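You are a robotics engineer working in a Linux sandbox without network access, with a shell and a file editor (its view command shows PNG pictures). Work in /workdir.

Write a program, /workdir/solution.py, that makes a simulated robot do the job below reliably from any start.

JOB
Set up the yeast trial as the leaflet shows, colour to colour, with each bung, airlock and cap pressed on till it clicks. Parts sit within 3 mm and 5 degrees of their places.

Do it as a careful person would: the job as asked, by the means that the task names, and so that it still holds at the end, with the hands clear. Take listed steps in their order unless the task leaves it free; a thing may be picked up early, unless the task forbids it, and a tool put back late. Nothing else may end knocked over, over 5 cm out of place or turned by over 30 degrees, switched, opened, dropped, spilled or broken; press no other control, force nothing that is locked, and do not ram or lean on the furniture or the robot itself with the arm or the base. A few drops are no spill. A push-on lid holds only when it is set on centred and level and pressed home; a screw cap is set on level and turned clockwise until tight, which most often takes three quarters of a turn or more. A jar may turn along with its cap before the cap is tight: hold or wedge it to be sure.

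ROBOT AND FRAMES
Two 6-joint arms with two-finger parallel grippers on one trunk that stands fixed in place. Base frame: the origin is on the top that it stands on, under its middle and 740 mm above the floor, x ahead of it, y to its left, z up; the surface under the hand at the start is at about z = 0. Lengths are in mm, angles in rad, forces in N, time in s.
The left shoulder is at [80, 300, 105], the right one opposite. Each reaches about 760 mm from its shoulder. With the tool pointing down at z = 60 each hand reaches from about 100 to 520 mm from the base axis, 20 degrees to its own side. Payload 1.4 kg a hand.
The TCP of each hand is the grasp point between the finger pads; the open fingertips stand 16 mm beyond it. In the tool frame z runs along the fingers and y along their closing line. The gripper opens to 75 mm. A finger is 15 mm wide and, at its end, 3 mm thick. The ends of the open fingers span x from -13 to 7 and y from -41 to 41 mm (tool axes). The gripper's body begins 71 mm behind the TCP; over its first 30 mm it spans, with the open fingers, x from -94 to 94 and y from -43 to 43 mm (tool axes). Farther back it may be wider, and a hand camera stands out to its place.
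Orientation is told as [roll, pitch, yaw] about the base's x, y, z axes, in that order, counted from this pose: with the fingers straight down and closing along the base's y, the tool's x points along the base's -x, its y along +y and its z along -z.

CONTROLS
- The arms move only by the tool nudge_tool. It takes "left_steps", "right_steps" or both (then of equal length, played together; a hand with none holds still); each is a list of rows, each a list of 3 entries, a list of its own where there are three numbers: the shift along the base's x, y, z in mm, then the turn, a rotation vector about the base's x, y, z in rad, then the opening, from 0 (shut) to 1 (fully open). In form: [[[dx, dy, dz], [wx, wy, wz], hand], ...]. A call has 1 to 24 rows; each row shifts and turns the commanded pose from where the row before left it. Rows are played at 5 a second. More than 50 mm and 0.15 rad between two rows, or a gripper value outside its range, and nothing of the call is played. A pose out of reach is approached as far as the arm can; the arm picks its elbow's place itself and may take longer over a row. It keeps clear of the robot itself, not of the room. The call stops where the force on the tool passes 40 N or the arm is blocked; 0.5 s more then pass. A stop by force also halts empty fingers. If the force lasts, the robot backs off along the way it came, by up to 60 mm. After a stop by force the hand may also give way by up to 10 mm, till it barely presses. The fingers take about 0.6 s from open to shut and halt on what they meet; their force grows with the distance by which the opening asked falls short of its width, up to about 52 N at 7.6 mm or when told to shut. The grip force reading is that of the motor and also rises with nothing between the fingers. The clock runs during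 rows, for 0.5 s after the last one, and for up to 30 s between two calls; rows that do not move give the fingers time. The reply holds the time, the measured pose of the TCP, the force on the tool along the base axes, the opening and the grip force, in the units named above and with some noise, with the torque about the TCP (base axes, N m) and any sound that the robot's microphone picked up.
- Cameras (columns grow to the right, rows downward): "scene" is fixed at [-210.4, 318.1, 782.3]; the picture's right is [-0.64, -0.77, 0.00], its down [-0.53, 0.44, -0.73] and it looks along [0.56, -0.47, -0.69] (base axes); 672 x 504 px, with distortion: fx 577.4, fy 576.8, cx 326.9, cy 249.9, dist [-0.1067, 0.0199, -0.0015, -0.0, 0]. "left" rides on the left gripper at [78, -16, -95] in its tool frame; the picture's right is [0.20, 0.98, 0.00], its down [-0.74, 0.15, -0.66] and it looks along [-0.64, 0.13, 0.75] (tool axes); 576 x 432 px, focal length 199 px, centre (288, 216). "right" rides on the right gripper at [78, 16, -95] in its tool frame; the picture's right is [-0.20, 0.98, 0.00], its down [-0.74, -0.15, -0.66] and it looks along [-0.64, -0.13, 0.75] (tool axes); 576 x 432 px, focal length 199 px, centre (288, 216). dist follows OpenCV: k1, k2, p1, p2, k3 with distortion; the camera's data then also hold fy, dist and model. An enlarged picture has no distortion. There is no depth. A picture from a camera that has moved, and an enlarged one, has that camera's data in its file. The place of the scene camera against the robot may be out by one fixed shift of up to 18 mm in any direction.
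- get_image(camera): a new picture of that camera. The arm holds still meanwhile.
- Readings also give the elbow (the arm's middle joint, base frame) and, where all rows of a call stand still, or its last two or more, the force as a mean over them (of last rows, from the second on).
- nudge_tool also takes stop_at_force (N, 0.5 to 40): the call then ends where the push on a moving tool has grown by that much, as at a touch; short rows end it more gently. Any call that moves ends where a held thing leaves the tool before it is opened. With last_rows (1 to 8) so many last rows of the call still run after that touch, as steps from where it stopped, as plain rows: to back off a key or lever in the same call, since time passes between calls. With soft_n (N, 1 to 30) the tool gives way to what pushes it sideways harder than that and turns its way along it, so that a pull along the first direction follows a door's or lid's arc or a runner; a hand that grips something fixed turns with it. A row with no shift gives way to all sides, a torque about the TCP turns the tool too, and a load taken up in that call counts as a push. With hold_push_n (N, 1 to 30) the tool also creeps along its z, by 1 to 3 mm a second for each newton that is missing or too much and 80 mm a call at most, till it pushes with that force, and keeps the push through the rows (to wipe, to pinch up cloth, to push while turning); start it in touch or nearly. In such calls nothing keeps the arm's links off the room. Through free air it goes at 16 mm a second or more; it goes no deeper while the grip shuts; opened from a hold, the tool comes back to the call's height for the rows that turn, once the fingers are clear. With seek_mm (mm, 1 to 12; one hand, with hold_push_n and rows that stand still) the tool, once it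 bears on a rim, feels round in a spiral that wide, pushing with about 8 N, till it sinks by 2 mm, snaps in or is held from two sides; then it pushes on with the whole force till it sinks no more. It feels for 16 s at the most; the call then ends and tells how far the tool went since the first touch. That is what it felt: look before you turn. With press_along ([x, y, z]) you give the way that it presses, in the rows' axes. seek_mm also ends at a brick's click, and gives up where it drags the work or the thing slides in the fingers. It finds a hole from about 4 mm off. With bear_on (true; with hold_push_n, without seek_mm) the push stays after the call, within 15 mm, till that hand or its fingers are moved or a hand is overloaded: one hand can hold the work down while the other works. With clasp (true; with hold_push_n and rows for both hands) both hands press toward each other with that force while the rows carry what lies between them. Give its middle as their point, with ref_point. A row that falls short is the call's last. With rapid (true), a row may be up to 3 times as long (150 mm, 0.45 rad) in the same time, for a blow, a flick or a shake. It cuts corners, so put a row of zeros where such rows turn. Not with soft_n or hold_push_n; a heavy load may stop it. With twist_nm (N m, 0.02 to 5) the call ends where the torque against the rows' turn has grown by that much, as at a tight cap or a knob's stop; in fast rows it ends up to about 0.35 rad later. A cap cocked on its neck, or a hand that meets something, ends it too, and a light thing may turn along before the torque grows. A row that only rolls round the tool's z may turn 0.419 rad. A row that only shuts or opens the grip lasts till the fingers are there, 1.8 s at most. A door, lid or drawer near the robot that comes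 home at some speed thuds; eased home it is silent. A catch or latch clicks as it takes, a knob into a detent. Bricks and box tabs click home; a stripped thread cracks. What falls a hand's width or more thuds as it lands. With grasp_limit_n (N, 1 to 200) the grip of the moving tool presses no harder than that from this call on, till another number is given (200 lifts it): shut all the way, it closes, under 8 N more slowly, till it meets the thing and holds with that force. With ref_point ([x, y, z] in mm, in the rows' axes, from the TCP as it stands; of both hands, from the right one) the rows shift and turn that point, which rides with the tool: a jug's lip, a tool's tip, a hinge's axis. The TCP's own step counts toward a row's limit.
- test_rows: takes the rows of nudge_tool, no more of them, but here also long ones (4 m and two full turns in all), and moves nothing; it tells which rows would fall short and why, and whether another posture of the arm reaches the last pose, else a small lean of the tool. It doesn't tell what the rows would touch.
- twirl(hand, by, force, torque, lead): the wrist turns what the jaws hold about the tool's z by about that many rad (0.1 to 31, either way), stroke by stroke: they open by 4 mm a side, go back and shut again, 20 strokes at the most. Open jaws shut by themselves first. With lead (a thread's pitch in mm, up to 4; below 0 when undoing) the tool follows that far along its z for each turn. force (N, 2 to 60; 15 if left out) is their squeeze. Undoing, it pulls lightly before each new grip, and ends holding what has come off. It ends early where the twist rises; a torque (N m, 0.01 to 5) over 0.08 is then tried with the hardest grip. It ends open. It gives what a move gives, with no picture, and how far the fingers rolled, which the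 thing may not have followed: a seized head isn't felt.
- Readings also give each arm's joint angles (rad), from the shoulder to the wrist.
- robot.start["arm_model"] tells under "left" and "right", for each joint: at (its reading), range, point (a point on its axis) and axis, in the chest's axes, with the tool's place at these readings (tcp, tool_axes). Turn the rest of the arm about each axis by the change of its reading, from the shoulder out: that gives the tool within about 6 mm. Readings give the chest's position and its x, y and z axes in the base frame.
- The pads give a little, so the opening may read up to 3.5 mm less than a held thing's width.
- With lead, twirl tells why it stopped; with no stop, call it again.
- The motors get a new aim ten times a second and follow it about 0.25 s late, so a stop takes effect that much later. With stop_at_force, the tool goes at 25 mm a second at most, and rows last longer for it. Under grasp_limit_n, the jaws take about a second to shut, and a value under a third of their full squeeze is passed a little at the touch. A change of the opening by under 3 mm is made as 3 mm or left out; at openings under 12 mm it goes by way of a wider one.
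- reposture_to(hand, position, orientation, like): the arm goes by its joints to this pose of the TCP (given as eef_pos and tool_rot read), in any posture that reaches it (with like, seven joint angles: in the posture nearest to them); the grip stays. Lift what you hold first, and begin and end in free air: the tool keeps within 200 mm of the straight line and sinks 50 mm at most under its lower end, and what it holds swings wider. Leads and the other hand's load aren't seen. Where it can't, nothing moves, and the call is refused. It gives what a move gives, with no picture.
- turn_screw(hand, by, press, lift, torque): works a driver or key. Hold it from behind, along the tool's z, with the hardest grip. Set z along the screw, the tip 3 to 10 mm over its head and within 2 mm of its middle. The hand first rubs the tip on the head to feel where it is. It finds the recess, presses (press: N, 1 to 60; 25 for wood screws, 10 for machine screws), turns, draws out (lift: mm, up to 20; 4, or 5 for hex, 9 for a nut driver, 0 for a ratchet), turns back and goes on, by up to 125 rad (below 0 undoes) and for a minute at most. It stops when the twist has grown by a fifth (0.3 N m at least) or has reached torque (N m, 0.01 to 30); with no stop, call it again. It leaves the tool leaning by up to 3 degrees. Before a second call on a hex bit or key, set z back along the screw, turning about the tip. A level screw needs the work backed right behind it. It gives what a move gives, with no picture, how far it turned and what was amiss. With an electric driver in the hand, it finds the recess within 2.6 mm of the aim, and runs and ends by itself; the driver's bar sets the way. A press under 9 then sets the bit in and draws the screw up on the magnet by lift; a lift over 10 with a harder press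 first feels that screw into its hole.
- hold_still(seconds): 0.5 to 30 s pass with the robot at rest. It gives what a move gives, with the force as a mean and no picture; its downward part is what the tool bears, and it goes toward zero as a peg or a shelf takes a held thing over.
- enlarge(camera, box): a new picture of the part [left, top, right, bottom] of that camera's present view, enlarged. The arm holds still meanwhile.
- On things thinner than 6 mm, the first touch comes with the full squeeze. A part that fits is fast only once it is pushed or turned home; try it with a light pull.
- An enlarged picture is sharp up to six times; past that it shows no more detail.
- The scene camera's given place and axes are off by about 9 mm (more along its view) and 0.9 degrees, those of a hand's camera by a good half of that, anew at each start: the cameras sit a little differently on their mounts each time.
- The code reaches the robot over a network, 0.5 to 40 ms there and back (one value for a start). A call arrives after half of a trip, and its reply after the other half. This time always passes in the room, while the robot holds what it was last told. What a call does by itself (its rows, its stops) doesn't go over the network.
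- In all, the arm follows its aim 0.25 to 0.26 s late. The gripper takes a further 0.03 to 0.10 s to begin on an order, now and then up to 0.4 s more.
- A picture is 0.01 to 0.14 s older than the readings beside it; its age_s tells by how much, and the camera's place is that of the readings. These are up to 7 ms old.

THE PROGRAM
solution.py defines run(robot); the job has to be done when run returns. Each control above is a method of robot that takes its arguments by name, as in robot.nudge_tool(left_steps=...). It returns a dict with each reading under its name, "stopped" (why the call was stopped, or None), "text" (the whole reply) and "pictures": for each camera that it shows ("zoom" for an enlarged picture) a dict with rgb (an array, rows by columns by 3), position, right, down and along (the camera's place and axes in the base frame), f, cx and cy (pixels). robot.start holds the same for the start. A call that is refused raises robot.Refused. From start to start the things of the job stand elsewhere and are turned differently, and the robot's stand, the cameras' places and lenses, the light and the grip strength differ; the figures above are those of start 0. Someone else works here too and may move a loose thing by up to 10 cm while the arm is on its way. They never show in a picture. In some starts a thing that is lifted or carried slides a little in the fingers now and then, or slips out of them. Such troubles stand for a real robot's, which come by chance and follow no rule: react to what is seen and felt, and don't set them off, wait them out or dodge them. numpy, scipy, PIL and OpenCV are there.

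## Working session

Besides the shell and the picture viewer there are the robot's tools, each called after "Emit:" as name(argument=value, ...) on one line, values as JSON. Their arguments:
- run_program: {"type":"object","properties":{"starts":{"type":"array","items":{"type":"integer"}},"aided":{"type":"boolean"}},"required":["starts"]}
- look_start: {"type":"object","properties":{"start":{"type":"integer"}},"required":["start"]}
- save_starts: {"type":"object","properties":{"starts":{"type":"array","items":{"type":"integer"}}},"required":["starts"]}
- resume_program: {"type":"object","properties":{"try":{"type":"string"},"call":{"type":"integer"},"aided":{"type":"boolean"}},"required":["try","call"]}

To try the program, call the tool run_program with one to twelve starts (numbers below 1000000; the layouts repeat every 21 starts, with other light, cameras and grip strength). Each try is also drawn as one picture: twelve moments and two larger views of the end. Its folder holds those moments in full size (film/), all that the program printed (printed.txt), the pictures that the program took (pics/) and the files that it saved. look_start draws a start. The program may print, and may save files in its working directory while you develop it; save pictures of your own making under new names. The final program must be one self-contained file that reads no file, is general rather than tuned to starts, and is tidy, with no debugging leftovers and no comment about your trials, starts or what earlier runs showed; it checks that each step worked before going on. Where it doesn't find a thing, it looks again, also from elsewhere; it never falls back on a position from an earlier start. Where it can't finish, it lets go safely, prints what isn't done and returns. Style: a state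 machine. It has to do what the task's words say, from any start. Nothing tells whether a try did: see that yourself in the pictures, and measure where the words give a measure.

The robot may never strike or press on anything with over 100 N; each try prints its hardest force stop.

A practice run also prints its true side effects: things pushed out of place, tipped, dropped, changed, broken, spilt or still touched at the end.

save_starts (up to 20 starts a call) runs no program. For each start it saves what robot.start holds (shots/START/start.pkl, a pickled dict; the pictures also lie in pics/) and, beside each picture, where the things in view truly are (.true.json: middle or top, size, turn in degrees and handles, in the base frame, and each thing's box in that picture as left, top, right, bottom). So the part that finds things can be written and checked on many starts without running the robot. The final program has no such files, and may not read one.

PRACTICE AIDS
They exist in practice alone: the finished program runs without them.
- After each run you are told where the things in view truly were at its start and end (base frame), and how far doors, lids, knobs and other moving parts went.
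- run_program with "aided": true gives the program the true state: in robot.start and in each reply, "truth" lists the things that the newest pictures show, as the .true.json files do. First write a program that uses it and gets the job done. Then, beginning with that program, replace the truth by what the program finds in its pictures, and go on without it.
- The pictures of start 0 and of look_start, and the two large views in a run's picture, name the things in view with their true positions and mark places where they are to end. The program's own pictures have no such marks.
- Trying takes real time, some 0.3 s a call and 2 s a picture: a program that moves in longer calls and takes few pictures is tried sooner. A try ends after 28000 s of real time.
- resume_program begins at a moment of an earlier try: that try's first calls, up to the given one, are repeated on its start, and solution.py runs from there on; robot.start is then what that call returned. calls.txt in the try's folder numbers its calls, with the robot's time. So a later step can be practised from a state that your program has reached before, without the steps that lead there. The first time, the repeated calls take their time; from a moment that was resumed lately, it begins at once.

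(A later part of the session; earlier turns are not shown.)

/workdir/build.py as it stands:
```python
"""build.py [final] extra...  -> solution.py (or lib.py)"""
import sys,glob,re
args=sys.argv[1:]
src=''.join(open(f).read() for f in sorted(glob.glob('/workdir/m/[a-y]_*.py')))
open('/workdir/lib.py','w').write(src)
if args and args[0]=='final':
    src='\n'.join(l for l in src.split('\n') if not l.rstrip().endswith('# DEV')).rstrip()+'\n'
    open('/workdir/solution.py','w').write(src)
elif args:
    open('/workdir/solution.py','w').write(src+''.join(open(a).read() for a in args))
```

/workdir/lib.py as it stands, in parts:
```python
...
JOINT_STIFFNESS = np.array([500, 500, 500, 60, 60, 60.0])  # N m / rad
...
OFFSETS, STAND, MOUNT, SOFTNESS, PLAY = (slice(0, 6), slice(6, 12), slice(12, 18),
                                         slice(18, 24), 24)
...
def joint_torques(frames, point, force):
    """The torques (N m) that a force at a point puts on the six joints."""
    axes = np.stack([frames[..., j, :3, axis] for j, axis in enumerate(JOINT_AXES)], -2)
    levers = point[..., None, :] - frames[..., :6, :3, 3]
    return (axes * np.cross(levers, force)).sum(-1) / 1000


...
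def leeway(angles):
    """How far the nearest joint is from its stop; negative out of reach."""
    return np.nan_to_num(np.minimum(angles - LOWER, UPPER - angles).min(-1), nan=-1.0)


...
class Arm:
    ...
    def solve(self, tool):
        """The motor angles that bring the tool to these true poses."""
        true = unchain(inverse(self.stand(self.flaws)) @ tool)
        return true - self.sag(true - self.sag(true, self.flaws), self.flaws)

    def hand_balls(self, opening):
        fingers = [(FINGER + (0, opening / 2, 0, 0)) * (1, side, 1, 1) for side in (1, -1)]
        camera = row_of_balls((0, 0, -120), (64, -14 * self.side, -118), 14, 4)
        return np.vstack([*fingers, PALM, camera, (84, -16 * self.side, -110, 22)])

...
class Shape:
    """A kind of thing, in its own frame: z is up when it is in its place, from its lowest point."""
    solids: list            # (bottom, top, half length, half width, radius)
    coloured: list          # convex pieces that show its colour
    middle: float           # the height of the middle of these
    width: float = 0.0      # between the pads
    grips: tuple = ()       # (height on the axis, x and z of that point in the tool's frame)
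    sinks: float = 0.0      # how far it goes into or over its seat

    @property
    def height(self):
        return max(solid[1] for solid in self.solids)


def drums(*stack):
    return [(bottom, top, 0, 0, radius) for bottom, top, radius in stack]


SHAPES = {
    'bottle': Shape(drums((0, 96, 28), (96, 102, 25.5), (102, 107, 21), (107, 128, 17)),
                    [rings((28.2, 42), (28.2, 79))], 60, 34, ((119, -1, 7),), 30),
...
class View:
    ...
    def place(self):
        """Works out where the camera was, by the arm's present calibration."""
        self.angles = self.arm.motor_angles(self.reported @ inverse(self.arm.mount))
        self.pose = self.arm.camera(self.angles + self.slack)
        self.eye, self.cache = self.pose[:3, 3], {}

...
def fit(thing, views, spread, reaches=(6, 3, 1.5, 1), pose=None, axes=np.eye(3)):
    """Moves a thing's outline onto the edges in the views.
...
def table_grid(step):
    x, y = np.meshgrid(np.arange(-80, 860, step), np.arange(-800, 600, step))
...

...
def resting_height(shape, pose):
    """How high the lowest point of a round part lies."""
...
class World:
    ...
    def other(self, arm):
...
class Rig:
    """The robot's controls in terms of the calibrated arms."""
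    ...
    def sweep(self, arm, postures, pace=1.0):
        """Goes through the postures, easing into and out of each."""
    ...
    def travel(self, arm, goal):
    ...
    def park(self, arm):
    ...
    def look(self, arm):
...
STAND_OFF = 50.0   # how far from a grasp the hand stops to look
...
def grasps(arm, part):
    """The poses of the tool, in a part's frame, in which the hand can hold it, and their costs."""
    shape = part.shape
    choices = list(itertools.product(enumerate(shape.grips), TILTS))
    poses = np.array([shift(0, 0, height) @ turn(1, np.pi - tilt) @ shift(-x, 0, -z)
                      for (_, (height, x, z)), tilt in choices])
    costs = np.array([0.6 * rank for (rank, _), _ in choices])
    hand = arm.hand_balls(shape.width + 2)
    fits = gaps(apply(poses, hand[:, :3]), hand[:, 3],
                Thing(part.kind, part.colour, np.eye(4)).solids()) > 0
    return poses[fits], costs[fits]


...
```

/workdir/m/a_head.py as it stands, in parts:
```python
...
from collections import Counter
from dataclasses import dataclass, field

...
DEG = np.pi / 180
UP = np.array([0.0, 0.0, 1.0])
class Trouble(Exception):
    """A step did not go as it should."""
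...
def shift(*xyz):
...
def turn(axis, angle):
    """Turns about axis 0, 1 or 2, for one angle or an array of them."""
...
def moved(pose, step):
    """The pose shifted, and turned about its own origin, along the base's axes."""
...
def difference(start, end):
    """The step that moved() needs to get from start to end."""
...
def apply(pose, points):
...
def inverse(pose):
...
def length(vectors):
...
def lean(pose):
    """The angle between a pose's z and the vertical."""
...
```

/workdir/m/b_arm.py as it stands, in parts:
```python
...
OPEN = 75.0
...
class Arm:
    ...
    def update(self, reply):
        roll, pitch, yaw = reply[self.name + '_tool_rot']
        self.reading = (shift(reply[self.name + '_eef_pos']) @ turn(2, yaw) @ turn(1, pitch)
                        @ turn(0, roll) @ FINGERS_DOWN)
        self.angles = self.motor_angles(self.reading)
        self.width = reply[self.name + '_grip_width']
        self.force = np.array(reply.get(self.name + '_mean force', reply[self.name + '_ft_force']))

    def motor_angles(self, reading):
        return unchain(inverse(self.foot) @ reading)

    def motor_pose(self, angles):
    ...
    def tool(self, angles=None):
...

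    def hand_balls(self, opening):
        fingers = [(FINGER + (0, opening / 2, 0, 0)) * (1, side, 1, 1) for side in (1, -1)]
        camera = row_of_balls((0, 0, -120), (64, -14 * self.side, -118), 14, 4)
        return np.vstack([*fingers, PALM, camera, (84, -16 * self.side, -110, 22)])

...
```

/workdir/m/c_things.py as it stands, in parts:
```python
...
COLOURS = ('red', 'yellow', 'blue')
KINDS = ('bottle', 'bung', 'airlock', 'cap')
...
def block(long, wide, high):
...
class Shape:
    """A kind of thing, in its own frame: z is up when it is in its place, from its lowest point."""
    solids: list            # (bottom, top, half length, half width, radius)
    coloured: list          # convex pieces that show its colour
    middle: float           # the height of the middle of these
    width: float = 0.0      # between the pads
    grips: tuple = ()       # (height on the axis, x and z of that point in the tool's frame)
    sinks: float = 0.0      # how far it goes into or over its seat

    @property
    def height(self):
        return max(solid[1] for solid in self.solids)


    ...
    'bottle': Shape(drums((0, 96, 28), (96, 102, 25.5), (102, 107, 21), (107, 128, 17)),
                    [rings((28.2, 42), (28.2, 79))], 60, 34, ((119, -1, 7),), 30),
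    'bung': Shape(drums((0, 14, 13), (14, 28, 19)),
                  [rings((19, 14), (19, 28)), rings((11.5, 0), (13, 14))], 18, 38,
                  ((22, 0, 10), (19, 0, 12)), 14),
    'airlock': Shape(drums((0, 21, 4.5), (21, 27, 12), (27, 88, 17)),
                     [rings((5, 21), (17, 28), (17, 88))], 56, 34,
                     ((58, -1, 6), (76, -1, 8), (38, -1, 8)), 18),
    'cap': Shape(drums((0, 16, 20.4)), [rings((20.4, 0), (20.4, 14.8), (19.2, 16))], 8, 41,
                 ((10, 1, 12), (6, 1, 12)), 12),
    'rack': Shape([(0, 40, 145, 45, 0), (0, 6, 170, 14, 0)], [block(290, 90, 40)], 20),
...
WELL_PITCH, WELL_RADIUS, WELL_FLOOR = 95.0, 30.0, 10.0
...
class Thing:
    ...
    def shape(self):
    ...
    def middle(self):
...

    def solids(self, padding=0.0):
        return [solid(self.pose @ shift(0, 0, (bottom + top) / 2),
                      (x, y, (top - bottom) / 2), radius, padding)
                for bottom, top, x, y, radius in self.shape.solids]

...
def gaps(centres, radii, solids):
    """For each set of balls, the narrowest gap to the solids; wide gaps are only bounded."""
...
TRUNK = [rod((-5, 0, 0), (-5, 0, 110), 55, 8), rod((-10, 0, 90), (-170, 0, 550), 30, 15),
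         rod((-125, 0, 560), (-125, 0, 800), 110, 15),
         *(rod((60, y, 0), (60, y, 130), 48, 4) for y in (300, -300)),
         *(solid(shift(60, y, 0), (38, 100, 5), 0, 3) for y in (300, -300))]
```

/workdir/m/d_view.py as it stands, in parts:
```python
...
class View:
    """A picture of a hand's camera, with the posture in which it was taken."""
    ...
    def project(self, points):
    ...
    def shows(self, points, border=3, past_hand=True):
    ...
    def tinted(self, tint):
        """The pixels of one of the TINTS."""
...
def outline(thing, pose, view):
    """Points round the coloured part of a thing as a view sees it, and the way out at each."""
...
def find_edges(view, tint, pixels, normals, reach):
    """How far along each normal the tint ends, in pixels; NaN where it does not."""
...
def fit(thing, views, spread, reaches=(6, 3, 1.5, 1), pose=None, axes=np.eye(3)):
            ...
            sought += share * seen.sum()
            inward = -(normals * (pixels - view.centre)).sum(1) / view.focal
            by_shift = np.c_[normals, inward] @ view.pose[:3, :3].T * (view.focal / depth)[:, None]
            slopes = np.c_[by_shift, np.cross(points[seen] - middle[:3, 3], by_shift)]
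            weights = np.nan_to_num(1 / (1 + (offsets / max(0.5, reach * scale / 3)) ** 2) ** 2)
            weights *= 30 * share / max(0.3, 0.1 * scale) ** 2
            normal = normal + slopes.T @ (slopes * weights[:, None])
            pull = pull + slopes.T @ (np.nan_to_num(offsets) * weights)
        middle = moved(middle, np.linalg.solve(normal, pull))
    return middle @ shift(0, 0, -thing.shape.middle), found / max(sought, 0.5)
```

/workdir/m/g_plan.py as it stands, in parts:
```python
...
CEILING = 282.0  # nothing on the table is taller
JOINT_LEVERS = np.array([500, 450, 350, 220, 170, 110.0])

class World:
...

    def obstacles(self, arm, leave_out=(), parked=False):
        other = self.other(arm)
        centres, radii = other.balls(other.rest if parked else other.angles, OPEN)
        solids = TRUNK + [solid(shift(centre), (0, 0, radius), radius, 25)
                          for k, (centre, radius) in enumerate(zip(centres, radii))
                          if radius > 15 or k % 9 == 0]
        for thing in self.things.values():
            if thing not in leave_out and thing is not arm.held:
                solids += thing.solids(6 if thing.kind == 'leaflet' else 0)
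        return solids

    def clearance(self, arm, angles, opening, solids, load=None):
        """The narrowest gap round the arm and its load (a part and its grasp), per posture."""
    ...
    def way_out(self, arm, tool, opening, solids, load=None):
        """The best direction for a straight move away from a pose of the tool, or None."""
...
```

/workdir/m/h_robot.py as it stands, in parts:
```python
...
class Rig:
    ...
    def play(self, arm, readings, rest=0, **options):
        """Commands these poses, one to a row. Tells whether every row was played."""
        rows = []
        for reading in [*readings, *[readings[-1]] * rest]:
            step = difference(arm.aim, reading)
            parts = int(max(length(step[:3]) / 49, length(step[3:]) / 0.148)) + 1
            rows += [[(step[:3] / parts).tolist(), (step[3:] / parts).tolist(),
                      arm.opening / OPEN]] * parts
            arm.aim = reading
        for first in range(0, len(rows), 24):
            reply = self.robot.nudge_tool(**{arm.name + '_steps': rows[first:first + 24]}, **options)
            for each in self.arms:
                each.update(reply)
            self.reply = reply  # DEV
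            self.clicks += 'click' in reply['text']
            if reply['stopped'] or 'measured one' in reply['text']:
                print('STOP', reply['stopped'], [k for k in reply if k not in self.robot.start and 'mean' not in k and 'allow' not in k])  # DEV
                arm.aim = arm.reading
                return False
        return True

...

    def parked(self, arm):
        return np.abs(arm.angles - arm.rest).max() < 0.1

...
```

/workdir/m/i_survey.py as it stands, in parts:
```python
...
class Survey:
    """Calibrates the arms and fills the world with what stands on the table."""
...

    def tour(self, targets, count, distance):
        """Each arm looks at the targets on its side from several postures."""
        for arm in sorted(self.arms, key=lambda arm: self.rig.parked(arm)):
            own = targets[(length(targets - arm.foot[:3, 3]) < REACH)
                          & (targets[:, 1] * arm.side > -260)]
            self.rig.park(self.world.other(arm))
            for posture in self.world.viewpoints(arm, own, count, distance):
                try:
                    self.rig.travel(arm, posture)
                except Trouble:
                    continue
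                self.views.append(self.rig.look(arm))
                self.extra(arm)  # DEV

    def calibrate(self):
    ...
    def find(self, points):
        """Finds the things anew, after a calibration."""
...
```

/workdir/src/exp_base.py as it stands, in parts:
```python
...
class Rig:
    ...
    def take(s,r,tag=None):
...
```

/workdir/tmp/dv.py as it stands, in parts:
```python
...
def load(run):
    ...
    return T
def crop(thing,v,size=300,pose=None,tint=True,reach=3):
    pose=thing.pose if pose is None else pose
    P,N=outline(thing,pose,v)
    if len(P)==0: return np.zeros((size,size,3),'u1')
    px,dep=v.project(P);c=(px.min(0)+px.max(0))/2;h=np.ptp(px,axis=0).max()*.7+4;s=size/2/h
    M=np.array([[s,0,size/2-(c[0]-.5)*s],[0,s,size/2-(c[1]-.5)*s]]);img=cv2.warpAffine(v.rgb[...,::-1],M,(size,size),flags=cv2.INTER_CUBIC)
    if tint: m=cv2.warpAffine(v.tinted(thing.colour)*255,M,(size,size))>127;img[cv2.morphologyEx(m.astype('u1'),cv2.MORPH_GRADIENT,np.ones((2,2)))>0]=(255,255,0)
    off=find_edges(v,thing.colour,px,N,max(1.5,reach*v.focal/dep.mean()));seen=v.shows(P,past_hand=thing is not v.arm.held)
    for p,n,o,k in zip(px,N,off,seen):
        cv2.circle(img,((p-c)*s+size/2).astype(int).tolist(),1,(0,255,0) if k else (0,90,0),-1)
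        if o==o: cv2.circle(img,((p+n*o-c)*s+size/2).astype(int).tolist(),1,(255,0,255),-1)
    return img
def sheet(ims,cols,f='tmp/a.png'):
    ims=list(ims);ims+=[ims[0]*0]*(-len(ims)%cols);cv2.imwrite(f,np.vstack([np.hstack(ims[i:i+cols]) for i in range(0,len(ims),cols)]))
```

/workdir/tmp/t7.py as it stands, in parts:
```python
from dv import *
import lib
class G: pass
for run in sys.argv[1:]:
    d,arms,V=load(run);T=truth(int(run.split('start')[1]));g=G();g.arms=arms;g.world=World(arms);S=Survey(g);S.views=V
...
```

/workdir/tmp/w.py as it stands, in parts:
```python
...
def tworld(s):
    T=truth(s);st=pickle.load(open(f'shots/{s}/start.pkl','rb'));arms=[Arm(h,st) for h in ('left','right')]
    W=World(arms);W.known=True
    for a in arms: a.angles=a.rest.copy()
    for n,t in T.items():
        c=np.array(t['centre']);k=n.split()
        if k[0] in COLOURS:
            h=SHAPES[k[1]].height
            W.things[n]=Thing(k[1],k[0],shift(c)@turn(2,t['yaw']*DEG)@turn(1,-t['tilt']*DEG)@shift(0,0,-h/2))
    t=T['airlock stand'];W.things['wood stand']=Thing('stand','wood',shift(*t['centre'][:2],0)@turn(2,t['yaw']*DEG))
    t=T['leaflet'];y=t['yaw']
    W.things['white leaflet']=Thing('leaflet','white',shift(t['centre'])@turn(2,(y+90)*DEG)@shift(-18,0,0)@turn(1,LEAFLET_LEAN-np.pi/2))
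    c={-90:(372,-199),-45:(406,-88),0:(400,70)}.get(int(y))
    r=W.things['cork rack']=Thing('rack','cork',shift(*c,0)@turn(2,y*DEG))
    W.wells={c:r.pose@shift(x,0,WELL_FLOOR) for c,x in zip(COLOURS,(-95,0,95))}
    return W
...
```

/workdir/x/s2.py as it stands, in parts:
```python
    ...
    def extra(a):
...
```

```bash
cd /workdir && cat > m/j_grasp.py <<'E'


# ---------------------------------------------------------------- choosing grasps

TILTS = np.arange(-180, 180, 10) * DEG
SPINS = turn(2, np.arange(0, 360, 10) * DEG)
HOVER = 14.0                       # how far over its seat a part is lined up
WIDE_GAP, NARROW_GAP = 22.0, 14.0  # how much wider than a part the fingers take and leave it
DETOUR_COST = 6.0                  # of putting a part down on the way, to take it anew


def grasps(arm, part):
    """The poses of the tool, in a part's frame, in which the hand can hold it, and their costs."""
    choices = list(itertools.product(enumerate(part.shape.grips), TILTS))
    poses = np.array([shift(0, 0, height) @ turn(1, np.pi - tilt) @ shift(-x, 0, -z)
                      for (_, (height, x, z)), tilt in choices])
    hand = arm.hand_balls(part.shape.width + 2)
    fits = gaps(apply(poses, hand[:, :3]), hand[:, 3], part.at(np.eye(4)).solids()) > 0
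    return poses[fits], np.array([0.6 * rank for (rank, _), _ in choices])[fits]


def yielding(arm, angles):
    """How far the joints give (rad) when the tool pushes down with 10 N."""
    frames = arm.frames(angles)
    torques = joint_torques(frames, frames[..., 6, :3, 3], 10 * UP)
    return length(torques * (1 / JOINT_STIFFNESS + arm.flaws[SOFTNESS]))


@dataclass
class Stance:
    """A pose of the tool at a part, and the direction in which the open hand leaves it."""
    cost: float
    tool: np.ndarray
    way: np.ndarray


class Stances:
    """The ways in which an arm can 'take', 'leave' or 'seat' a part in one pose, for each grasp."""

    def __init__(self, world, arm, part, pose, role, poses, costs):
        self.world, self.arm, self.role = world, arm, role
        self.part, self.grasps = part.at(pose), poses
        self.opening = part.shape.width + (WIDE_GAP if role == 'take' else NARROW_GAP)
        self.solids = world.obstacles(arm, [part], parked=True)
        self.tools = pose @ SPINS @ poses[:, None]
        angles, slant = arm.solve(self.tools), np.abs(self.tools[..., 2, 1])
        valid = (leeway(angles) > 0.04) & (slant < 0.3) & np.isfinite(costs)[:, None]
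        angles = angles[valid]
        room = world.clearance(arm, angles, self.opening, self.solids)
        self.costs, self.ways = np.full(valid.shape, np.inf), {}
        self.costs[valid] = (np.where(room > 3, 10 / np.clip(room, 3, 25), np.inf)
                             + 0.2 / leeway(angles) + 10 * slant[valid]
                             + (100 if role == 'seat' else 20) * yielding(arm, angles))
        self.costs += costs[:, None]

    def free(self):
        """Costs that rule out, for another pose, the grasps that are of no use in this one."""
        return np.where(np.isfinite(self.costs.min(1)), 0, np.inf)

    def best(self, index):
        """The cheapest stance with one grasp that can also be reached and left, or None."""
        while np.isfinite(self.costs[index].min()):
            key = (index, self.costs[index].argmin())
            if key not in self.ways:
                self.ways[key] = self.way(self.tools[key], self.grasps[index])
            if self.ways[key] is not None:
                return Stance(self.costs[key], self.tools[key], self.ways[key])
            self.costs[key] = np.inf
        return None

    def way(self, tool, grasp):
        world, arm, part = self.world, self.arm, self.part
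        if self.role == 'seat':
            rise = np.linspace(0, part.shape.sinks + HOVER + 4, 4)
            postures = arm.solve(np.array([shift(each * UP) @ tool for each in rise]))
            if (leeway(postures).min() < 0.04
                    or world.clearance(arm, postures, part.shape.width, self.solids).min() < 3):
                return None
        elif world.way_out(arm, tool, part.shape.width, self.solids, (part, grasp)) is None:
            return None
        return world.way_out(arm, tool, self.opening, self.solids + part.solids())


@dataclass
class Move:
    """A plan to take a part with one arm and to bring it to its seat or to a resting place."""
    cost: float
    arm: Arm
    grasp: np.ndarray
    take: Stance
    goal: np.ndarray
    role: str


def pair_up(take, leave):
    """The cheapest move that has the same grasp in both poses, or None."""
    while True:
        totals = take.costs.min(1) + leave.costs.min(1)
        index = totals.argmin()
        if np.isinf(totals[index]):
            return None
        start, end = take.best(index), leave.best(index)
        if start and end and start.cost + end.cost <= totals[index]:
            return Move(totals[index], take.arm, take.grasps[index], start, leave.part.pose, leave.role)


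def cheapest(moves):
    return min(filter(None, moves), key=lambda move: move.cost, default=None)


def resting_places(world, part, lying):
    """Poses of a part, upright or lying, on roomy spots of the table between the arms."""
    solids = TRUNK + [each for thing in world.things.values() if thing is not part
                      for each in thing.solids()]
    spots = np.array(list(itertools.product(range(160, 461, 30), range(-330, 331, 30), [0.0])))
    room = gaps(spots[:, None] + 15 * UP, 0, solids)
    worth = np.minimum(room, 100) - 0.15 * length(spots - (320, 0, 0)) - 999 * (room < 58)
    for _ in range(8):
        spot = spots[worth.argmax()]
        if worth.max() < -500:
            return
        worth[length(spots - spot) < 110] = -999
        for yaw in range(0, 360, 30) if lying else (0,):
            pose = (shift(spot) @ turn(2, yaw * DEG) @ turn(1, lying * np.pi / 2)
                    @ shift(0, 0, -part.shape.height / 2))
            yield shift(0, 0, -resting_height(part.shape, pose)) @ pose


def plan_move(world, part, seat):
    """The next move for a part: straight to its seat, or first to where it can be taken better."""
    choices = {arm: grasps(arm, part) for arm in world.arms}

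    def stances(arm, pose, role, costs):
        return Stances(world, arm, part, pose, role, choices[arm][0], costs)

    takes = [stances(arm, part.pose, 'take', costs) for arm, (_, costs) in choices.items()]
    seats = [] if seat is None else [stances(arm, seat, 'seat', 0 * costs)
                                     for arm, (_, costs) in choices.items()]
    direct = cheapest(map(pair_up, takes, seats))
    if direct and direct.cost < 2 * DETOUR_COST:
        return direct
    detours, first_legs = [], []
    lying = part.kind == 'airlock' or (part.kind != 'bottle' and lean(part.pose) > 135 * DEG)
    for pose in resting_places(world, part, lying):
        first = cheapest(pair_up(take, stances(take.arm, pose, 'leave', take.free())) for take in takes)
        second = first and cheapest(pair_up(stances(end.arm, pose, 'take', end.free()), end)
                                    for end in seats)
        first_legs.append(first)
        if second:
            detours.append(replace(first, cost=DETOUR_COST + first.cost / 2 + second.cost))
        if len(detours) == (8 if lying else 2):
            break
    return cheapest([direct, *detours]) or cheapest(first_legs)
E
python3 - <<'E'
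p='/workdir/m/a_head.py';s=open(p).read()
s=s.replace("from dataclasses import dataclass, field","from dataclasses import dataclass, replace\nfrom enum import Enum, auto")
open(p,'w').write(s)
p='/workdir/m/c_things.py';s=open(p).read()
s=s.replace("""    def solids(self, padding=0.0):""","""    def at(self, pose):
        return Thing(self.kind, self.colour, pose)

    def solids(self, padding=0.0):""")
open(p,'w').write(s)
p='/workdir/m/g_plan.py';s=open(p).read()
s=s.replace("JOINT_LEVERS =","STAND_OFF = 50.0  # the length of the straight way to and from a grasp\nJOINT_LEVERS =",1)
open(p,'w').write(s)
p='/workdir/tmp/w.py';s=open(p).read()
s=s.replace("t=T['leaflet'];y=t['yaw']","ry=t['yaw'];sc=np.array(t['centre'][:2]);t=T.get('leaflet',dict(yaw=-90,centre=[670,-200,133]));y=t['yaw']")
s=s.replace("c={-90:(372,-199),-45:(406,-88),0:(400,70)}.get(int(y))","y=ry;c={-90:sc+(-78,291),-45:sc+(-259,152),0:(400,70)}.get(int(y))")
open(p,'w').write(s)
E
cat > tmp/p1.py <<'E'
from w import *
def desc(m):
    if m is None: return 'NONE'
    al=np.degrees(np.arctan2(m.grasp[0,2],-m.grasp[2,2]))
    return f"{m.arm.name[0]}{al:.0f}{'' if m.role=='seat' else '>'}({m.cost:.0f})"
for s in map(int,sys.argv[1:]):
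    W=tworld(s);out=[];t0=time.time()
    for k in KINDS:
        for c in COLOURS:
            p=W.things.get(f'{c} {k}')
            seat=W.wells[c]@shift(0,0,{'bottle':0,'bung':114,'airlock':124,'cap':200}[k])
            if p is None: W.things[f'{c} {k}']=Thing(k,c,seat);continue
            d=''
            for i in range(3):
                m=plan_move(W,p,seat);d+=desc(m)
                if m is None: d+=str(p.middle.round());break
                p.pose=m.goal
                if m.role=='seat':break
            p.pose=seat;out.append(d)
        out.append('|')
    print(s,' '.join(out),round(time.time()-t0),flush=True)
E
(./py tmp/p1.py 0 1 2 3 4 5 6 7 8 9 > tmp/o1.txt 2>&1 & sleep 1; ./py tmp/p1.py 10 11 12 13 14 15 16 17 18 19 > tmp/o2.txt 2>&1; wait; cat tmp/o1.txt tmp/o2.txt)
```

```text
0 r20(4) r10(3) r40(5) | l10>(2)l10>(2)l10>(2) l50>(12)r10(4) r20>(11)r10(4) | r-80(12) r90(5) r90(5) | r30(5) r30(5) | 14
1 l20(4) l30(4) r20(4) | l10>(2)l10>(2)l10>(2) l10>(2)l10>(2)l10>(2) l10>(2)l10>(2)l10>(2) | r100(8) r90(5) r90(6) | l30(5) r30(5) r30(5) | 19
2 r30(4) r20(4) r20(3) | l10>(2)l10>(2)l10>(2) l10>(2)l10>(2)l10>(2) l20>(11)r10(4) | r90(6) r90(6) r-90>(15)r90(5) | r30(5) r30(5) r30(5) | 19
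3 l30(4) r40(5) r30(4) | l10>(2)l10>(2)l10>(2) r10(4) r10(4) | r-50(7) r70(6) r90(6) | r30(5) r30(5) | 10
4 l30(4) r60(6) | l10>(2)l10>(2)l10>(2) r10(4) r10(4) | r-60(7) r90(6) r-80(10) | r30(5) r30(5) r30(5) | 10
5 r20(4) r10(3) r20(4) | r20>(2)r10>(2)r10>(2) l20>(11)r10(4) l20>(11)r10(4) | r90(8) r60(6) r60(6) | r30(5) r30(5) r30(5) | 13
6 l30(4) r30(4) r10(3) | l10>(2)l10>(2)l10>(2) r10(4) r10(4) | r-70(8) r90(5) r-50(7) | r30(7) r30(5) r30(5) | 11
7 r20(4) l50(6) r30(4) | l30>(2)l10>(2)l10>(2) r10(4) l20>(11)r10(4) | r90(5) r70(6) r90(5) | r30(5) r30(5) r30(5) | 12
8 l20(3) l20(4) l30(4) | l10>(2)l10>(2)l10>(2) | l100(6) NONE[723. -68.  17.] l-50(7) | NONE[755. 243.   8.] l30(5) r30>(14)l40(6) | 14
9 r20(3) r20(3) r20(4) | l30>(11)r10(4) l40>(11)r10(4) r30>(2)l10>(2)l10>(2) | r90(7) r90(5) NONE[ 431. -156.   17.] | r30(5) r30(5) r30(5) | 17
10 r20(4) r30(4) r10(3) | l10>(2)l10>(2)l10>(2) r10(4) l20>(11)r10(4) | r90(7) r100(9) r90(8) | r30(5) r30(5) r30(5) | 12
11 l20(4) r20(4) r30(5) | l10>(2)l10>(2)l10>(2) r10>(2)r10>(2)r10>(2) l10>(2)l10>(2)l10>(2) | r100(10) r90(11) NONE[ 768. -337.   17.] | r30(5) r30(6) r40(6) | 27
12 r20(4) r20(4) r30(4) | r10>(2)r10>(2)r10>(2) r10(4) r10(4) | r90(6) r90(6) r-70(7) | r30(6) r30(5) r30(6) | 10
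13 l20(4) r40(5) l80(7) | r10>(2)r10>(2)r10>(2) r10>(2)r10>(2)r10>(2) l10>(2)l10>(2)l10>(2) | NONE[ 750. -348.   17.] r90(5) l120>(15)r90(6) | r30(5) r30(5) r40(6) | 31
14 r20(4) l60(6) r40(5) | l10>(2)l10>(2)l10>(2) r10(4) l20>(11)r10(4) | r90(9) r90(5) r90(5) | r30(5) r30(5) r30(5) | 11
15 r30(4) r30(4) r30(4) | r20>(2)r10>(2)r10>(2) r10(4) r10(4) | r-60(7) r90(5) r100(7) | r30(5) r30(8) r30(5) | 11
16 r20(4) r20(4) r40(5) | r10>(2)r10>(2)r10>(2) r10(4) l30>(11)r10(4) | r90(6) NONE[ 475. -194.   17.] r90(8) | r30(5) r30(5) r40(6) | 17
17 r20(3) l40(5) r40(5) | r10(4) r10(4) l10>(11)r10(4) | r90(5) r-70(8) r-70(7) | r30(5) r30(5) r30(5) | 5
18 r20(4) r20(4) r20(4) | l10>(2)l10>(2)l10>(2) r10(4) l40>(12)r10(4) | r-80(9) NONE[ 367. -285.   48.] r-50(7) | r30(5) r30(5) | 17
19 r20(4) r20(4) r20(4) | l10>(2)l10>(2)l10>(2) l40>(3)r10>(2)r10>(2) r20>(2)r10>(2)r10>(2) | r90(9) NONE[ 769. -329.   17.] r-60(7) | NONE[ 704. -171.    8.] r30(5) r40(6) | 27
```

```bash
cd /workdir && python3 - <<'E'
p='m/j_grasp.py';s=open(p).read()
s=s.replace("world.clearance(arm, postures, part.shape.width, self.solids).min() < 3","world.clearance(arm, postures, self.opening, self.solids).min() < 3")
open(p,'w').write(s)

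p='m/a_head.py';s=open(p).read()
s+='''

def respun(pose, like):
    """The pose turned about its own z, till it is as near as it can be to another."""
    m = pose[:3, :3].T @ like[:3, :3]
    return pose @ turn(2, np.arctan2(m[1, 0] - m[0, 1], m[0, 0] + m[1, 1]))
'''
open(p,'w').write(s)

p='m/d_view.py';s=open(p).read()
s=s.replace("""        middle = moved(middle, np.linalg.solve(normal, pull))
""","""        middle = moved(middle, np.linalg.solve(normal, pull))
        middle = respun(middle, start) if thing.kind in KINDS else middle
""")
open(p,'w').write(s)

p='m/b_arm.py';s=open(p).read()
s=s.replace("""        self.force = np.array(reply.get(self.name + '_mean force', reply[self.name + '_ft_force']))
""","""        self.force = np.array(reply.get(self.name + '_mean force', reply[self.name + '_ft_force']))
        if self.held:
            self.held.pose = self.tool() @ inverse(self.grasp)
""")
open(p,'w').write(s)

p='m/h_robot.py';s=open(p).read()
s=s.replace("""            self.reply = reply  # DEV
""","""            self.reply = reply  # DEV
            trace(self, arm, reply)  # DEV
""")
s=s.replace("""    def parked(self, arm):""",'''    def glide(self, arm, tool, step=10.0, push=0.0, lag=None, **options):
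        """Moves the tool straight to a true pose, and leans on the joints to push down there.

        The command keeps the lag by which it is ahead of the reading, or gets the given one.
        """
        start = arm.tool()
        change = difference(start, tool)
        count = int(max(length(change[:3]) / step, length(change[3:]) / (0.008 * step))) + 1
        angles = arm.solve(np.array([moved(start, change * (k + 1) / count) for k in range(count)]))
        if leeway(angles).min() <= 0:
            raise Trouble(f'the {arm.name} arm cannot reach there')
        lag = arm.lag if lag is None else lag
        readings = arm.motor_pose(angles - arm.yielding(angles, push * UP))
        return self.play(arm, [moved(reading, lag) for reading in readings], **options)

    def settle(self, arm, tool, point=(0, 0, 0), step=10.0):
        """Brings the tool to a true pose, and above all this point of it, in spite of friction."""
        goal = tool
        for attempt in range(6):
            if not self.glide(arm, goal, step):
                raise Trouble(f'the {arm.name} hand met something')
            miss = ((tool - arm.tool()) @ np.r_[point, 1])[:3]
            askew = attempt < 2 and length(difference(arm.tool(), tool)[3:]) > 1.2 * DEG
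            if length(miss) < 0.7 and not askew:
                break
            goal = tool if askew else shift(miss) @ arm.tool()
        log('   settle', attempt, miss, difference(arm.tool(), tool)[3:] / DEG)  # DEV

    def set_fingers(self, arm, opening, **options):
        arm.opening = min(opening, OPEN)
        self.play(arm, [arm.aim], **options)

    def parked(self, arm):''')
s=s.replace("print('STOP'","log('STOP'")
open(p,'w').write(s)

p='m/b_arm.py';s=open(p).read()
s=s.replace("""    def hand_balls(self, opening):""",'''    @property
    def lag(self):
        return difference(self.reading, self.aim)

    def yielding(self, angles, force):
        """How far the joints give under a force on the tool."""
        frames = self.frames(angles)
        torques = joint_torques(frames, frames[..., 6, :3, 3], force)
        return torques * (1 / JOINT_STIFFNESS + self.flaws[SOFTNESS])

    def hand_balls(self, opening):''')
open(p,'w').write(s)
p='m/j_grasp.py';s=open(p).read()
a=s.index("def yielding");b=s.index("@dataclass\nclass Stance:")
s=s[:a]+s[b:]
s=s.replace("(100 if role == 'seat' else 20) * yielding(arm, angles))","(100 if role == 'seat' else 20) * length(arm.yielding(angles, 10 * UP)))")
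open(p,'w').write(s)
import re,glob
for p in glob.glob('m/*.py'):
    s=open(p).read();s=re.sub(r"print\((.*# DEV)",r"log(\1",s);open(p,'w').write(s)
E
cat > x/dev.py <<'E'


import pickle,time,os,traceback
np.set_printoptions(precision=1,suppress=True,linewidth=220)
LOG=[None,0,0.0];TRACE=[];SHOTS=[];TRUTH={}
def log(*a):
    a=[round(float(x),2) if isinstance(x,(float,np.floating)) else x for x in a]
    if LOG[0] is None: print(*a)
    else: print(f'[{LOG[1]} {LOG[2]:.0f}s]',*a,file=LOG[0],flush=True)
def trace(g,arm,r):
    LOG[2]=r['time_s']
    TRACE.append(dict(n=LOG[1],arm=arm.name,aim=arm.aim,reading=arm.reading,f=arm.force,m=r[arm.name+'_moment'],w=arm.width,gf=r[arm.name+'_gripper_force'],t=r['time_s'],held=str(arm.held)))
    for l in r['text'].split('\n'):
        if any(w in l.lower() for w in ('click','thud','sound','heard','crack')): log('SOUND',l[:200])
def raw(v):
    R=v.reported
    return dict(arm=v.arm.name,pic=dict(png=cv2.imencode('.png',v.rgb)[1],f=v.focal,cx=v.centre[0],cy=v.centre[1],position=R[:3,3],right=R[:3,0],down=R[:3,1],along=R[:3,2]),reading=v.reading,width=v.opening,other=v.other[1:])
def cooked(r,arms):
    a=arms[r['arm']=='right'];o=arms[r['arm']=='left'];a.reading,a.width=r['reading'],r['width'];a.angles=a.motor_angles(a.reading)
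    v=View(a,dict(r['pic'],rgb=cv2.imdecode(r['pic']['png'],1)));v.other=(o,*r['other']);return v
def crop(thing,v,size=300,pose=None,tint=True,reach=3):
    pose=thing.pose if pose is None else pose
    P,N=outline(thing,pose,v)
    if len(P)==0: return np.zeros((size,size,3),'u1')
    px,dep=v.project(P);q=np.clip(px,0,v.size);c=(q.min(0)+q.max(0))/2;h=np.ptp(q,axis=0).max()*.7+4;s=size/2/h
    M=np.array([[s,0,size/2-(c[0]-.5)*s],[0,s,size/2-(c[1]-.5)*s]]);img=cv2.warpAffine(v.rgb[...,::-1],M,(size,size),flags=cv2.INTER_CUBIC)
    if tint: m=cv2.warpAffine(v.tinted(thing.colour)*255,M,(size,size))>127;img[cv2.morphologyEx(m.astype('u1'),cv2.MORPH_GRADIENT,np.ones((2,2)))>0]=(255,255,0)
    off=find_edges(v,thing.colour,px,N,max(1.5,reach*v.focal/dep.mean()));seen=v.shows(P,past_hand=thing is not v.arm.held)
    for p,n,o,k in zip(px,N,off,seen):
        cv2.circle(img,((p-c)*s+size/2).astype(int).tolist(),1,(0,255,0) if k else (0,90,0),-1)
        if o==o and k: cv2.circle(img,((p+n*o-c)*s+size/2).astype(int).tolist(),1,(255,0,255),-1)
    return img
def shot(tag,thing,views,pose,score):
    os.makedirs('fits',exist_ok=True)
    for k,v in enumerate(views[-1:]):
        im=crop(thing,v,300,pose,tint=False);cv2.putText(im,f'{LOG[1]} {tag} {thing} {score:.2f}',(2,12),0,.42,(255,255,255),1);cv2.imwrite(f'fits/{LOG[1]:04d}_{tag}_{thing.kind}.jpg',im)
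    pickle.dump(dict(tag=tag,kind=thing.kind,colour=thing.colour,prior=thing.pose,pose=pose,held=thing is views[0].arm.held,views=[raw(v) for v in views],truth=dict(TRUTH)),open(f'fits/{LOG[1]:04d}_{tag}_{thing.kind}.pkl','wb'))
class Counted:
    def __init__(s,robot): s.r=robot;s.start=robot.start;s.Refused=robot.Refused
    def __getattr__(s,n):
        def f(**k):
            LOG[1]+=1;r=getattr(s.r,n)(**k)
            T=r.get('truth')
            if T:
                for t in (T['things'] if isinstance(T,dict) else T): TRUTH[t['name'].replace('trial ','').replace('dust ','')]=dict(t,n=LOG[1])
            return r
        return f
def tr(p):
    t=TRUTH.get(str(p))
    return '' if not t else f"T{LOG[1]-t['n']}:{t['centre']} tilt {t['tilt']} yaw {t['yaw']}"
def ctr(p,pose=None):
    pose=p.pose if pose is None else pose
    return f"{(pose@[0,0,p.shape.height/2,1])[:3]} lean {lean(pose)/DEG:.1f}"
def save_state(job,name):
    W=job.world
    pickle.dump(dict(n=LOG[1],arms=[{k:v for k,v in vars(a).items()} for a in W.arms],things=W.things,wells=W.wells),open(name,'wb'))
E
python3 - <<'E'
p='/workdir/tmp/dv.py';s=open(p).read()
a=s.index("def crop");b=s.index("def sheet")
s=s[:a]+s[b:]+"import lib\nfor _n in ('log','trace','shot','tr','ctr'): setattr(lib,_n,globals()[_n])\n"
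open(p,'w').write(s)
E
cat m/i_survey.py | head -5; python3 - <<'E'
import pickle
d=pickle.load(open('/workdir/shots/0/start.pkl','rb'));print(list(d))
E
ls runs/; head -c 600 runs/009_start2/calls.txt
```

```text
# ---------------------------------------------------------------- the survey

class Survey:
    """Calibrates the arms and fills the world with what stands on the table."""
['stopped', 'text', 'time_s', 'left_eef_pos', 'left_tool_rot', 'left_ft_force', 'left_moment', 'left_grip_width', 'left_gripper_force', 'left_joint angles', 'left_elbow', 'right_eef_pos', 'right_tool_rot', 'right_ft_force', 'right_moment', 'right_grip_width', 'right_gripper_force', 'right_joint angles', 'right_elbow', 'chest position', 'chest axes', 'pictures', 'arm_model']
002_start0
003_start0
004_start0
004_start21
004_start42
005_start12
005_start14
005_start17
005_start2
006_start14
007_start14
008_start0
008_start11
008_start14
008_start18
008_start19
008_start8
009_start12
009_start19
009_start2
009_start5
1 3.0 s nudge_tool
2 5.9 s nudge_tool
3 8.9 s nudge_tool
4 13.9 s nudge_tool
5 14.0 s get_image
6 17.5 s nudge_tool
7 17.6 s get_image
8 22.9 s nudge_tool
9 24.9 s nudge_tool
10 24.9 s get_image
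11 27.9 s nudge_tool
12 27.9 s get_image
13 30.6 s nudge_tool
14 30.6 s get_image
15 33.6 s nudge_tool
16 33.6 s get_image
17 35.6 s nudge_tool
18 35.6 s get_image
19 41.1 s nudge_tool
20 44.2 s nudge_tool
21 44.3 s get_image
22 46.6 s nudge_tool
23 46.6 s get_image
24 51.8 s nudge_tool
25 51.8 s get_image
26 54.8 s nudge_tool
27 54.8 s get_image
28 57.2 s nudge_tool
29 57.2 s get_image
30 62.6 s nudge
```

```bash
cd /workdir && python3 - <<'E'
p='m/i_survey.py';s=open(p).read()
s=s.replace("""                self.extra(arm)  # DEV
""","")
s=s.replace('''    def tour(self, targets, count, distance):''','''    def run(self):
        """Looks from above the tallest thing till all is found, then closer."""
        for arm in self.arms:
            self.rig.sweep(arm, [np.r_[arm.angles[0], arm.rest[1:]]])
        table = table_grid(50).reshape(-1, 3)
        for count in (12, 7, 7):
            self.tour(table[table[:, 1] < 500], count, 300)
            if len(self.world.things) == 3 + len(KINDS) * len(COLOURS):
                break
        for _ in range(3):
            if not self.world.known:
                raise Trouble('the rack or the leaflet is not to be seen')
            labels = apply(self.world.things['cork rack'].pose, block(2 * WELL_PITCH, 90, 20)[1::2])
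            self.tour(np.array([*(part.middle for part in self.world.parts()), *labels]), 10, 200)
            if self.world.wells:
                return
        raise Trouble("the rack's labels cannot be read")

    def tour(self, targets, count, distance):''')
s=s.replace("""                self.views.append(self.rig.look(arm))
""","""                self.views.append(self.rig.look(arm))
        self.find(self.calibrate())
""")
open(p,'w').write(s)
p='m/g_plan.py';s=open(p).read()
s=s.replace("""    def obstacles(self""","""    def parts(self):
        return [thing for thing in self.things.values() if thing.kind in KINDS]

    def obstacles(self""")
open(p,'w').write(s)
p='m/c_things.py';s=open(p).read()
s=s.replace("""    sinks: float = 0.0      # how far it goes into or over its seat
""","""    sinks: float = 0.0      # how far it goes into or over its seat
    squeeze: float = 0.0    # the force to hold it with
""")
s=s.replace("((119, -1, 7),), 30)","((119, -1, 7),), 30, 50)").replace("(19, 0, 12)), 14)","(19, 0, 12)), 14, 40)").replace("(38, -1, 8)), 18)","(38, -1, 8)), 18, 40)").replace("(6, 1, 12)), 12)","(6, 1, 12)), 12, 20)")
open(p,'w').write(s)
E
cat > m/k_job.py <<'E'


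# ---------------------------------------------------------------- the job

AT_REST = np.array([30, 30, 1.5, 0, 0, 0.5])
IN_HAND = np.array([6, 0.8, 6, 1 * DEG, 8 * DEG, 1 * DEG])  # along and about the tool's axes
IN_STACK = {'rack': np.array([3, 3, 1, 0, 0, 0.5 * DEG]), 'bottle': np.array([4, 4, 1.5, 0, 0, 0]),
            'bung': np.array([4, 4, 2, DEG, DEG, 0]), 'airlock': np.array([4, 4, 2, DEG, DEG, 0]),
            'cap': np.array([4, 4, 3, 3 * DEG, 3 * DEG, 0])}


class State(Enum):
    SURVEY = auto()
    CHOOSE = auto()
    APPROACH = auto()
    GRIP = auto()
    CARRY = auto()
    LINE_UP = auto()
    PRESS = auto()
    SET_DOWN = auto()
    RELEASE = auto()
    CHECK = auto()
    SEARCH = auto()
    RECOVER = auto()
    FINISH = auto()
    DONE = auto()


class Job:
    """The state machine. Each state is the method of its name, and gives the next state."""

    def __init__(self, robot):
        self.rig = Rig(robot)
        self.world = self.rig.world
        self.part = self.move = self.arm = self.target = None
        self.clicked = set()

    def run(self):
        state = State.SURVEY
        while state is not State.DONE:
            log(state.name, self.part or '')  # DEV
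            try:
                state = getattr(self, state.name.lower())()
            except Trouble as trouble:
                log('TROUBLE', trouble)  # DEV
                state = State.RECOVER

    # ------------------------------------------------------------ helpers

    def support(self, part):
        """The thing that a part goes into or onto."""
        below = KINDS.index(part.kind) - 1
        return self.world.things['cork rack' if below < 0 else f'{part.colour} {KINDS[below]}']

    def seat(self, part, support_pose=None):
        """The pose that a part has when it is home."""
        support = self.support(part)
        pose = support.pose if support_pose is None else support_pose
        if part.kind == 'bottle':
            return pose @ inverse(support.pose) @ self.world.wells[part.colour]
        return pose @ shift(0, 0, support.shape.height - part.shape.sinks)

    def measure(self, thing, views, spread, axes=np.eye(3), reaches=SEARCH[2:]):
        """Fits a thing to the views, and to an enlarged one that is added to them."""
        pose, score = fit(thing, views, spread, reaches, axes=axes)
        zoom = self.rig.zoom(self.arm, apply(pose, np.vstack(thing.shape.coloured)))
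        if zoom:
            pose, score = fit(thing, [*views[:-1], zoom], spread, SEARCH[4:], pose, axes)
        shot('m', thing, [*views, zoom] if zoom else views, pose, score)  # DEV
        log('   measure', thing, score, ctr(thing, pose), 'd', difference(thing.pose, pose)[:3], tr(thing))  # DEV
        return pose, score

    def measure_grasp(self, view):
        arm, part = self.arm, self.part
        pose, score = self.measure(part, [view], IN_HAND, arm.tool()[:3, :3])
        if score > 0.3:
            part.pose, arm.grasp = pose, inverse(pose) @ arm.tool()

    def check_grip(self):
        if not -6 < self.arm.width - self.part.shape.width < 4:
            raise Trouble(f'the {self.part} is not between the fingers')

    # ------------------------------------------------------------ states

    def survey(self):
        Survey(self.rig).run()
        save_state(self, 'state.pkl')  # DEV
        for thing in self.world.things.values(): log(thing, ctr(thing), tr(thing))  # DEV
        return State.CHOOSE

    def choose(self):
        for kind in KINDS:
            parts = [part for part in self.world.parts() if part.kind == kind and not part.home]
            moves = {plan_move(self.world, part, self.seat(part)): part for part in parts}
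            if moves:
                self.move = cheapest(moves)
                if self.move is None:
                    return State.FINISH
                self.part, self.arm = moves[self.move], self.move.arm
                log('   move', self.part, self.arm.name, self.move.role, self.move.cost, 'tilt', np.arctan2(self.move.grasp[0, 2], -self.move.grasp[2, 2]) / DEG, self.arm.solve(self.move.take.tool) / DEG)  # DEV
                return State.APPROACH
        return State.FINISH

    def approach(self):
        rig, arm, part, take = self.rig, self.arm, self.part, self.move.take
        rig.park(self.world.other(arm))
        arm.opening = min(OPEN, part.shape.width + WIDE_GAP)
        rig.travel(arm, arm.solve(shift(STAND_OFF * take.way) @ take.tool))
        planned = part.pose
        for share in (1, 0.5):
            rig.settle(arm, shift(share * STAND_OFF * take.way) @ part.pose @ inverse(planned) @ take.tool)
            pose, score = self.measure(part, [rig.look(arm)], AT_REST)
            if score < 0.4:
                raise Trouble(f'the {part} is not where it was')
            part.pose = pose
        take.tool = part.pose @ inverse(planned) @ take.tool
        return State.GRIP

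    def grip(self):
        rig, arm, part = self.rig, self.arm, self.part
        rig.settle(arm, self.move.take.tool, step=6)
        rig.set_fingers(arm, 0, grasp_limit_n=part.shape.squeeze)
        log('   grip', arm.width, rig.reply[arm.name + '_gripper_force'], arm.force)  # DEV
        self.check_grip()
        arm.held, arm.grasp = part, inverse(part.pose) @ arm.tool()
        way = self.world.way_out(arm, arm.tool(), arm.width, self.world.obstacles(arm), (part, arm.grasp))
        if not rig.glide(arm, shift(STAND_OFF * (UP if way is None else way)) @ arm.tool()):
            raise Trouble(f'the {part} does not come away')
        self.check_grip()
        self.measure_grasp(rig.look(arm))
        return State.CARRY

    def carry(self):
        rig, arm, part, move = self.rig, self.arm, self.part, self.move
        stance = Stances(self.world, arm, part, move.goal, move.role, arm.grasp[None], np.zeros(1)).best(0)
        if stance is None:
            raise Trouble(f'the {part} cannot be put down the way it is held')
        self.target = stance.tool @ inverse(arm.grasp)
        rise = part.shape.sinks + HOVER if move.role == 'seat' else 25
        log('   stance', stance.cost, arm.solve(stance.tool) / DEG)  # DEV
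        rig.travel(arm, arm.solve(shift(rise * UP) @ stance.tool))
        self.check_grip()
        return State.LINE_UP if move.role == 'seat' else State.SET_DOWN

    def hold_at(self, pose, step=10.0):
        """Brings the held part, and above all its lower end, to a pose."""
        self.rig.settle(self.arm, pose @ self.arm.grasp, inverse(self.arm.grasp)[:3, 3], step)

    def line_up(self):
        rig, arm, part = self.rig, self.arm, self.part
        support = self.support(part)
        for gap in (HOVER, 6):
            self.hold_at(self.target @ shift(0, 0, part.shape.sinks + gap))
            view = rig.look(arm)
            self.measure_grasp(view)
            pose, score = self.measure(support, [view], IN_STACK[support.kind], reaches=SEARCH[3:])
            if score > 0.3:
                self.target = respun(self.seat(part, pose), self.target)
        self.hold_at(self.target @ shift(0, 0, part.shape.sinks + 3), 5)
        return State.PRESS

    def press(self):
        rig, arm, part = self.rig, self.arm, self.part
        lag, clicks = arm.lag, rig.clicks
        rig.glide(arm, self.target @ arm.grasp, 3, lag=lag)
        for push in (3, 6) if part.kind == 'bottle' else range(4, 37, 4):
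            off = difference(self.target, part.pose)
            log('   press', push, 'off', off[:3], off[3:] / DEG, 'F', arm.force, 'w', arm.width, tr(part))  # DEV
            if rig.clicks > clicks or not rig.glide(arm, shift(0, 0, min(off[2], 0)) @ self.target @ arm.grasp, 3, push, lag):
                break
        off = difference(self.target, part.pose)
        log('   pressed', rig.clicks - clicks, 'off', off[:3], off[3:] / DEG, 'F', arm.force)  # DEV
        self.measure_grasp(rig.look(arm))
        rig.glide(arm, arm.tool(), lag=np.zeros(6))
        if rig.clicks > clicks:
            self.clicked.add(part)
        return State.RELEASE

    def set_down(self):
        self.hold_at(shift(8 * UP) @ self.target)
        self.rig.glide(self.arm, shift(-2 * UP) @ self.target @ self.arm.grasp, 3)
        return State.RELEASE

    def release(self):
        rig, arm, part = self.rig, self.arm, self.part
        arm.held = None
        rig.set_fingers(arm, part.shape.width + NARROW_GAP)
        part.pose = self.target
        way = self.world.way_out(arm, arm.tool(), arm.opening, self.world.obstacles(arm))
        rig.glide(arm, shift(STAND_OFF * (UP if way is None else way)) @ arm.tool())
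        return State.CHECK

    def check(self):
        part, view = self.part, self.rig.look(self.arm)
        if self.move.role == 'seat':
            part.pose, score = self.measure(part, [view], IN_STACK[part.kind])
            self.measure(self.support(part), [view], IN_STACK[self.support(part).kind])
            part.home = True
        else:
            part.pose, score = self.measure(part, [view], AT_REST)
        save_state(self, f'state{LOG[1]}.pkl')  # DEV
        return State.CHOOSE

    def recover(self):
        return State.DONE

    def finish(self):
        for arm in self.world.arms:
            self.rig.park(arm)
        return State.DONE
E
cat > x/r1.py <<'E'


def run(robot):
    LOG[0]=open('log.txt','w');job=Job(Counted(robot))
    try: job.run()
    except Exception: log(traceback.format_exc());print(traceback.format_exc()[-600:])
    pickle.dump(TRACE,open('trace.pkl','wb'))
    print('home',sum(p.home for p in job.world.parts()),'clicked',len(job.clicked),'calls',LOG[1],'t',LOG[2])
E
python3 build.py x/dev.py x/r1.py; (./py tmp/p1.py 0 1 2 3 4 5 > tmp/o1.txt 2>&1 & sleep 1; ./py tmp/p1.py 6 7 8 9 11 13 > tmp/o2.txt 2>&1; wait; cat tmp/o1.txt tmp/o2.txt)
```

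```text
0 r20(4) r10(3) r40(5) | r20(4) l50(7) r20(4) | r-80(12) r90(5) r90(5) | r30(5) r30(5) | 4
1 l20(4) l30(4) r20(4) | l20(4) l20(4) l30(5) | r100(8) r90(5) r90(6) | l30(5) r30(5) r30(5) | 3
2 r30(4) r20(4) r20(3) | l20(4) r20(4) r40(5) | r90(6) r90(6) r-90>(15)r90(5) | r30(5) r30(5) r30(5) | 5
3 l30(4) r40(5) r30(4) | r20(4) r20(4) r20(4) | r-50(7) r70(6) r90(6) | r30(5) r30(5) | 3
4 l30(4) r60(6) | r20(4) r20(4) r20(4) | r-60(7) r90(6) r-80(10) | r30(5) r30(5) r30(5) | 3
5 r20(4) r10(3) r20(4) | r20(4) l50(7) r20(4) | r90(8) r60(6) r60(6) | r30(5) r30(5) r30(5) | 3
6 l30(4) r30(4) r10(3) | r20(4) r20(4) r10(4) | r-70(8) r90(5) r-50(7) | r30(7) r30(5) r30(5) | 3
7 r20(4) l50(6) r30(4) | l30(5) r20(4) r20(5) | r90(5) r70(6) r90(5) | r30(5) r30(5) r30(5) | 3
8 l20(3) l20(4) l30(4) | l30(5) | l100(6) NONE[723. -68.  17.] l-50(7) | NONE[755. 243.   8.] l30(5) r30>(14)l40(6) | 8
9 r20(3) r20(3) r20(4) | l30(5) l40(6) r30(5) | r90(7) r90(5) NONE[ 431. -156.   17.] | r30(5) r30(5) r30(5) | 8
11 l20(4) r20(4) r30(5) | r20(4) r20(4) r20(4) | r100(10) r90(11) NONE[ 768. -337.   17.] | r30(5) r30(6) r40(6) | 8
13 l20(4) r40(5) l80(7) | r20(4) r20(4) r40(6) | NONE[ 750. -348.   17.] r90(5) l120>(15)r90(6) | r30(5) r30(5) r40(6) | 11
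```

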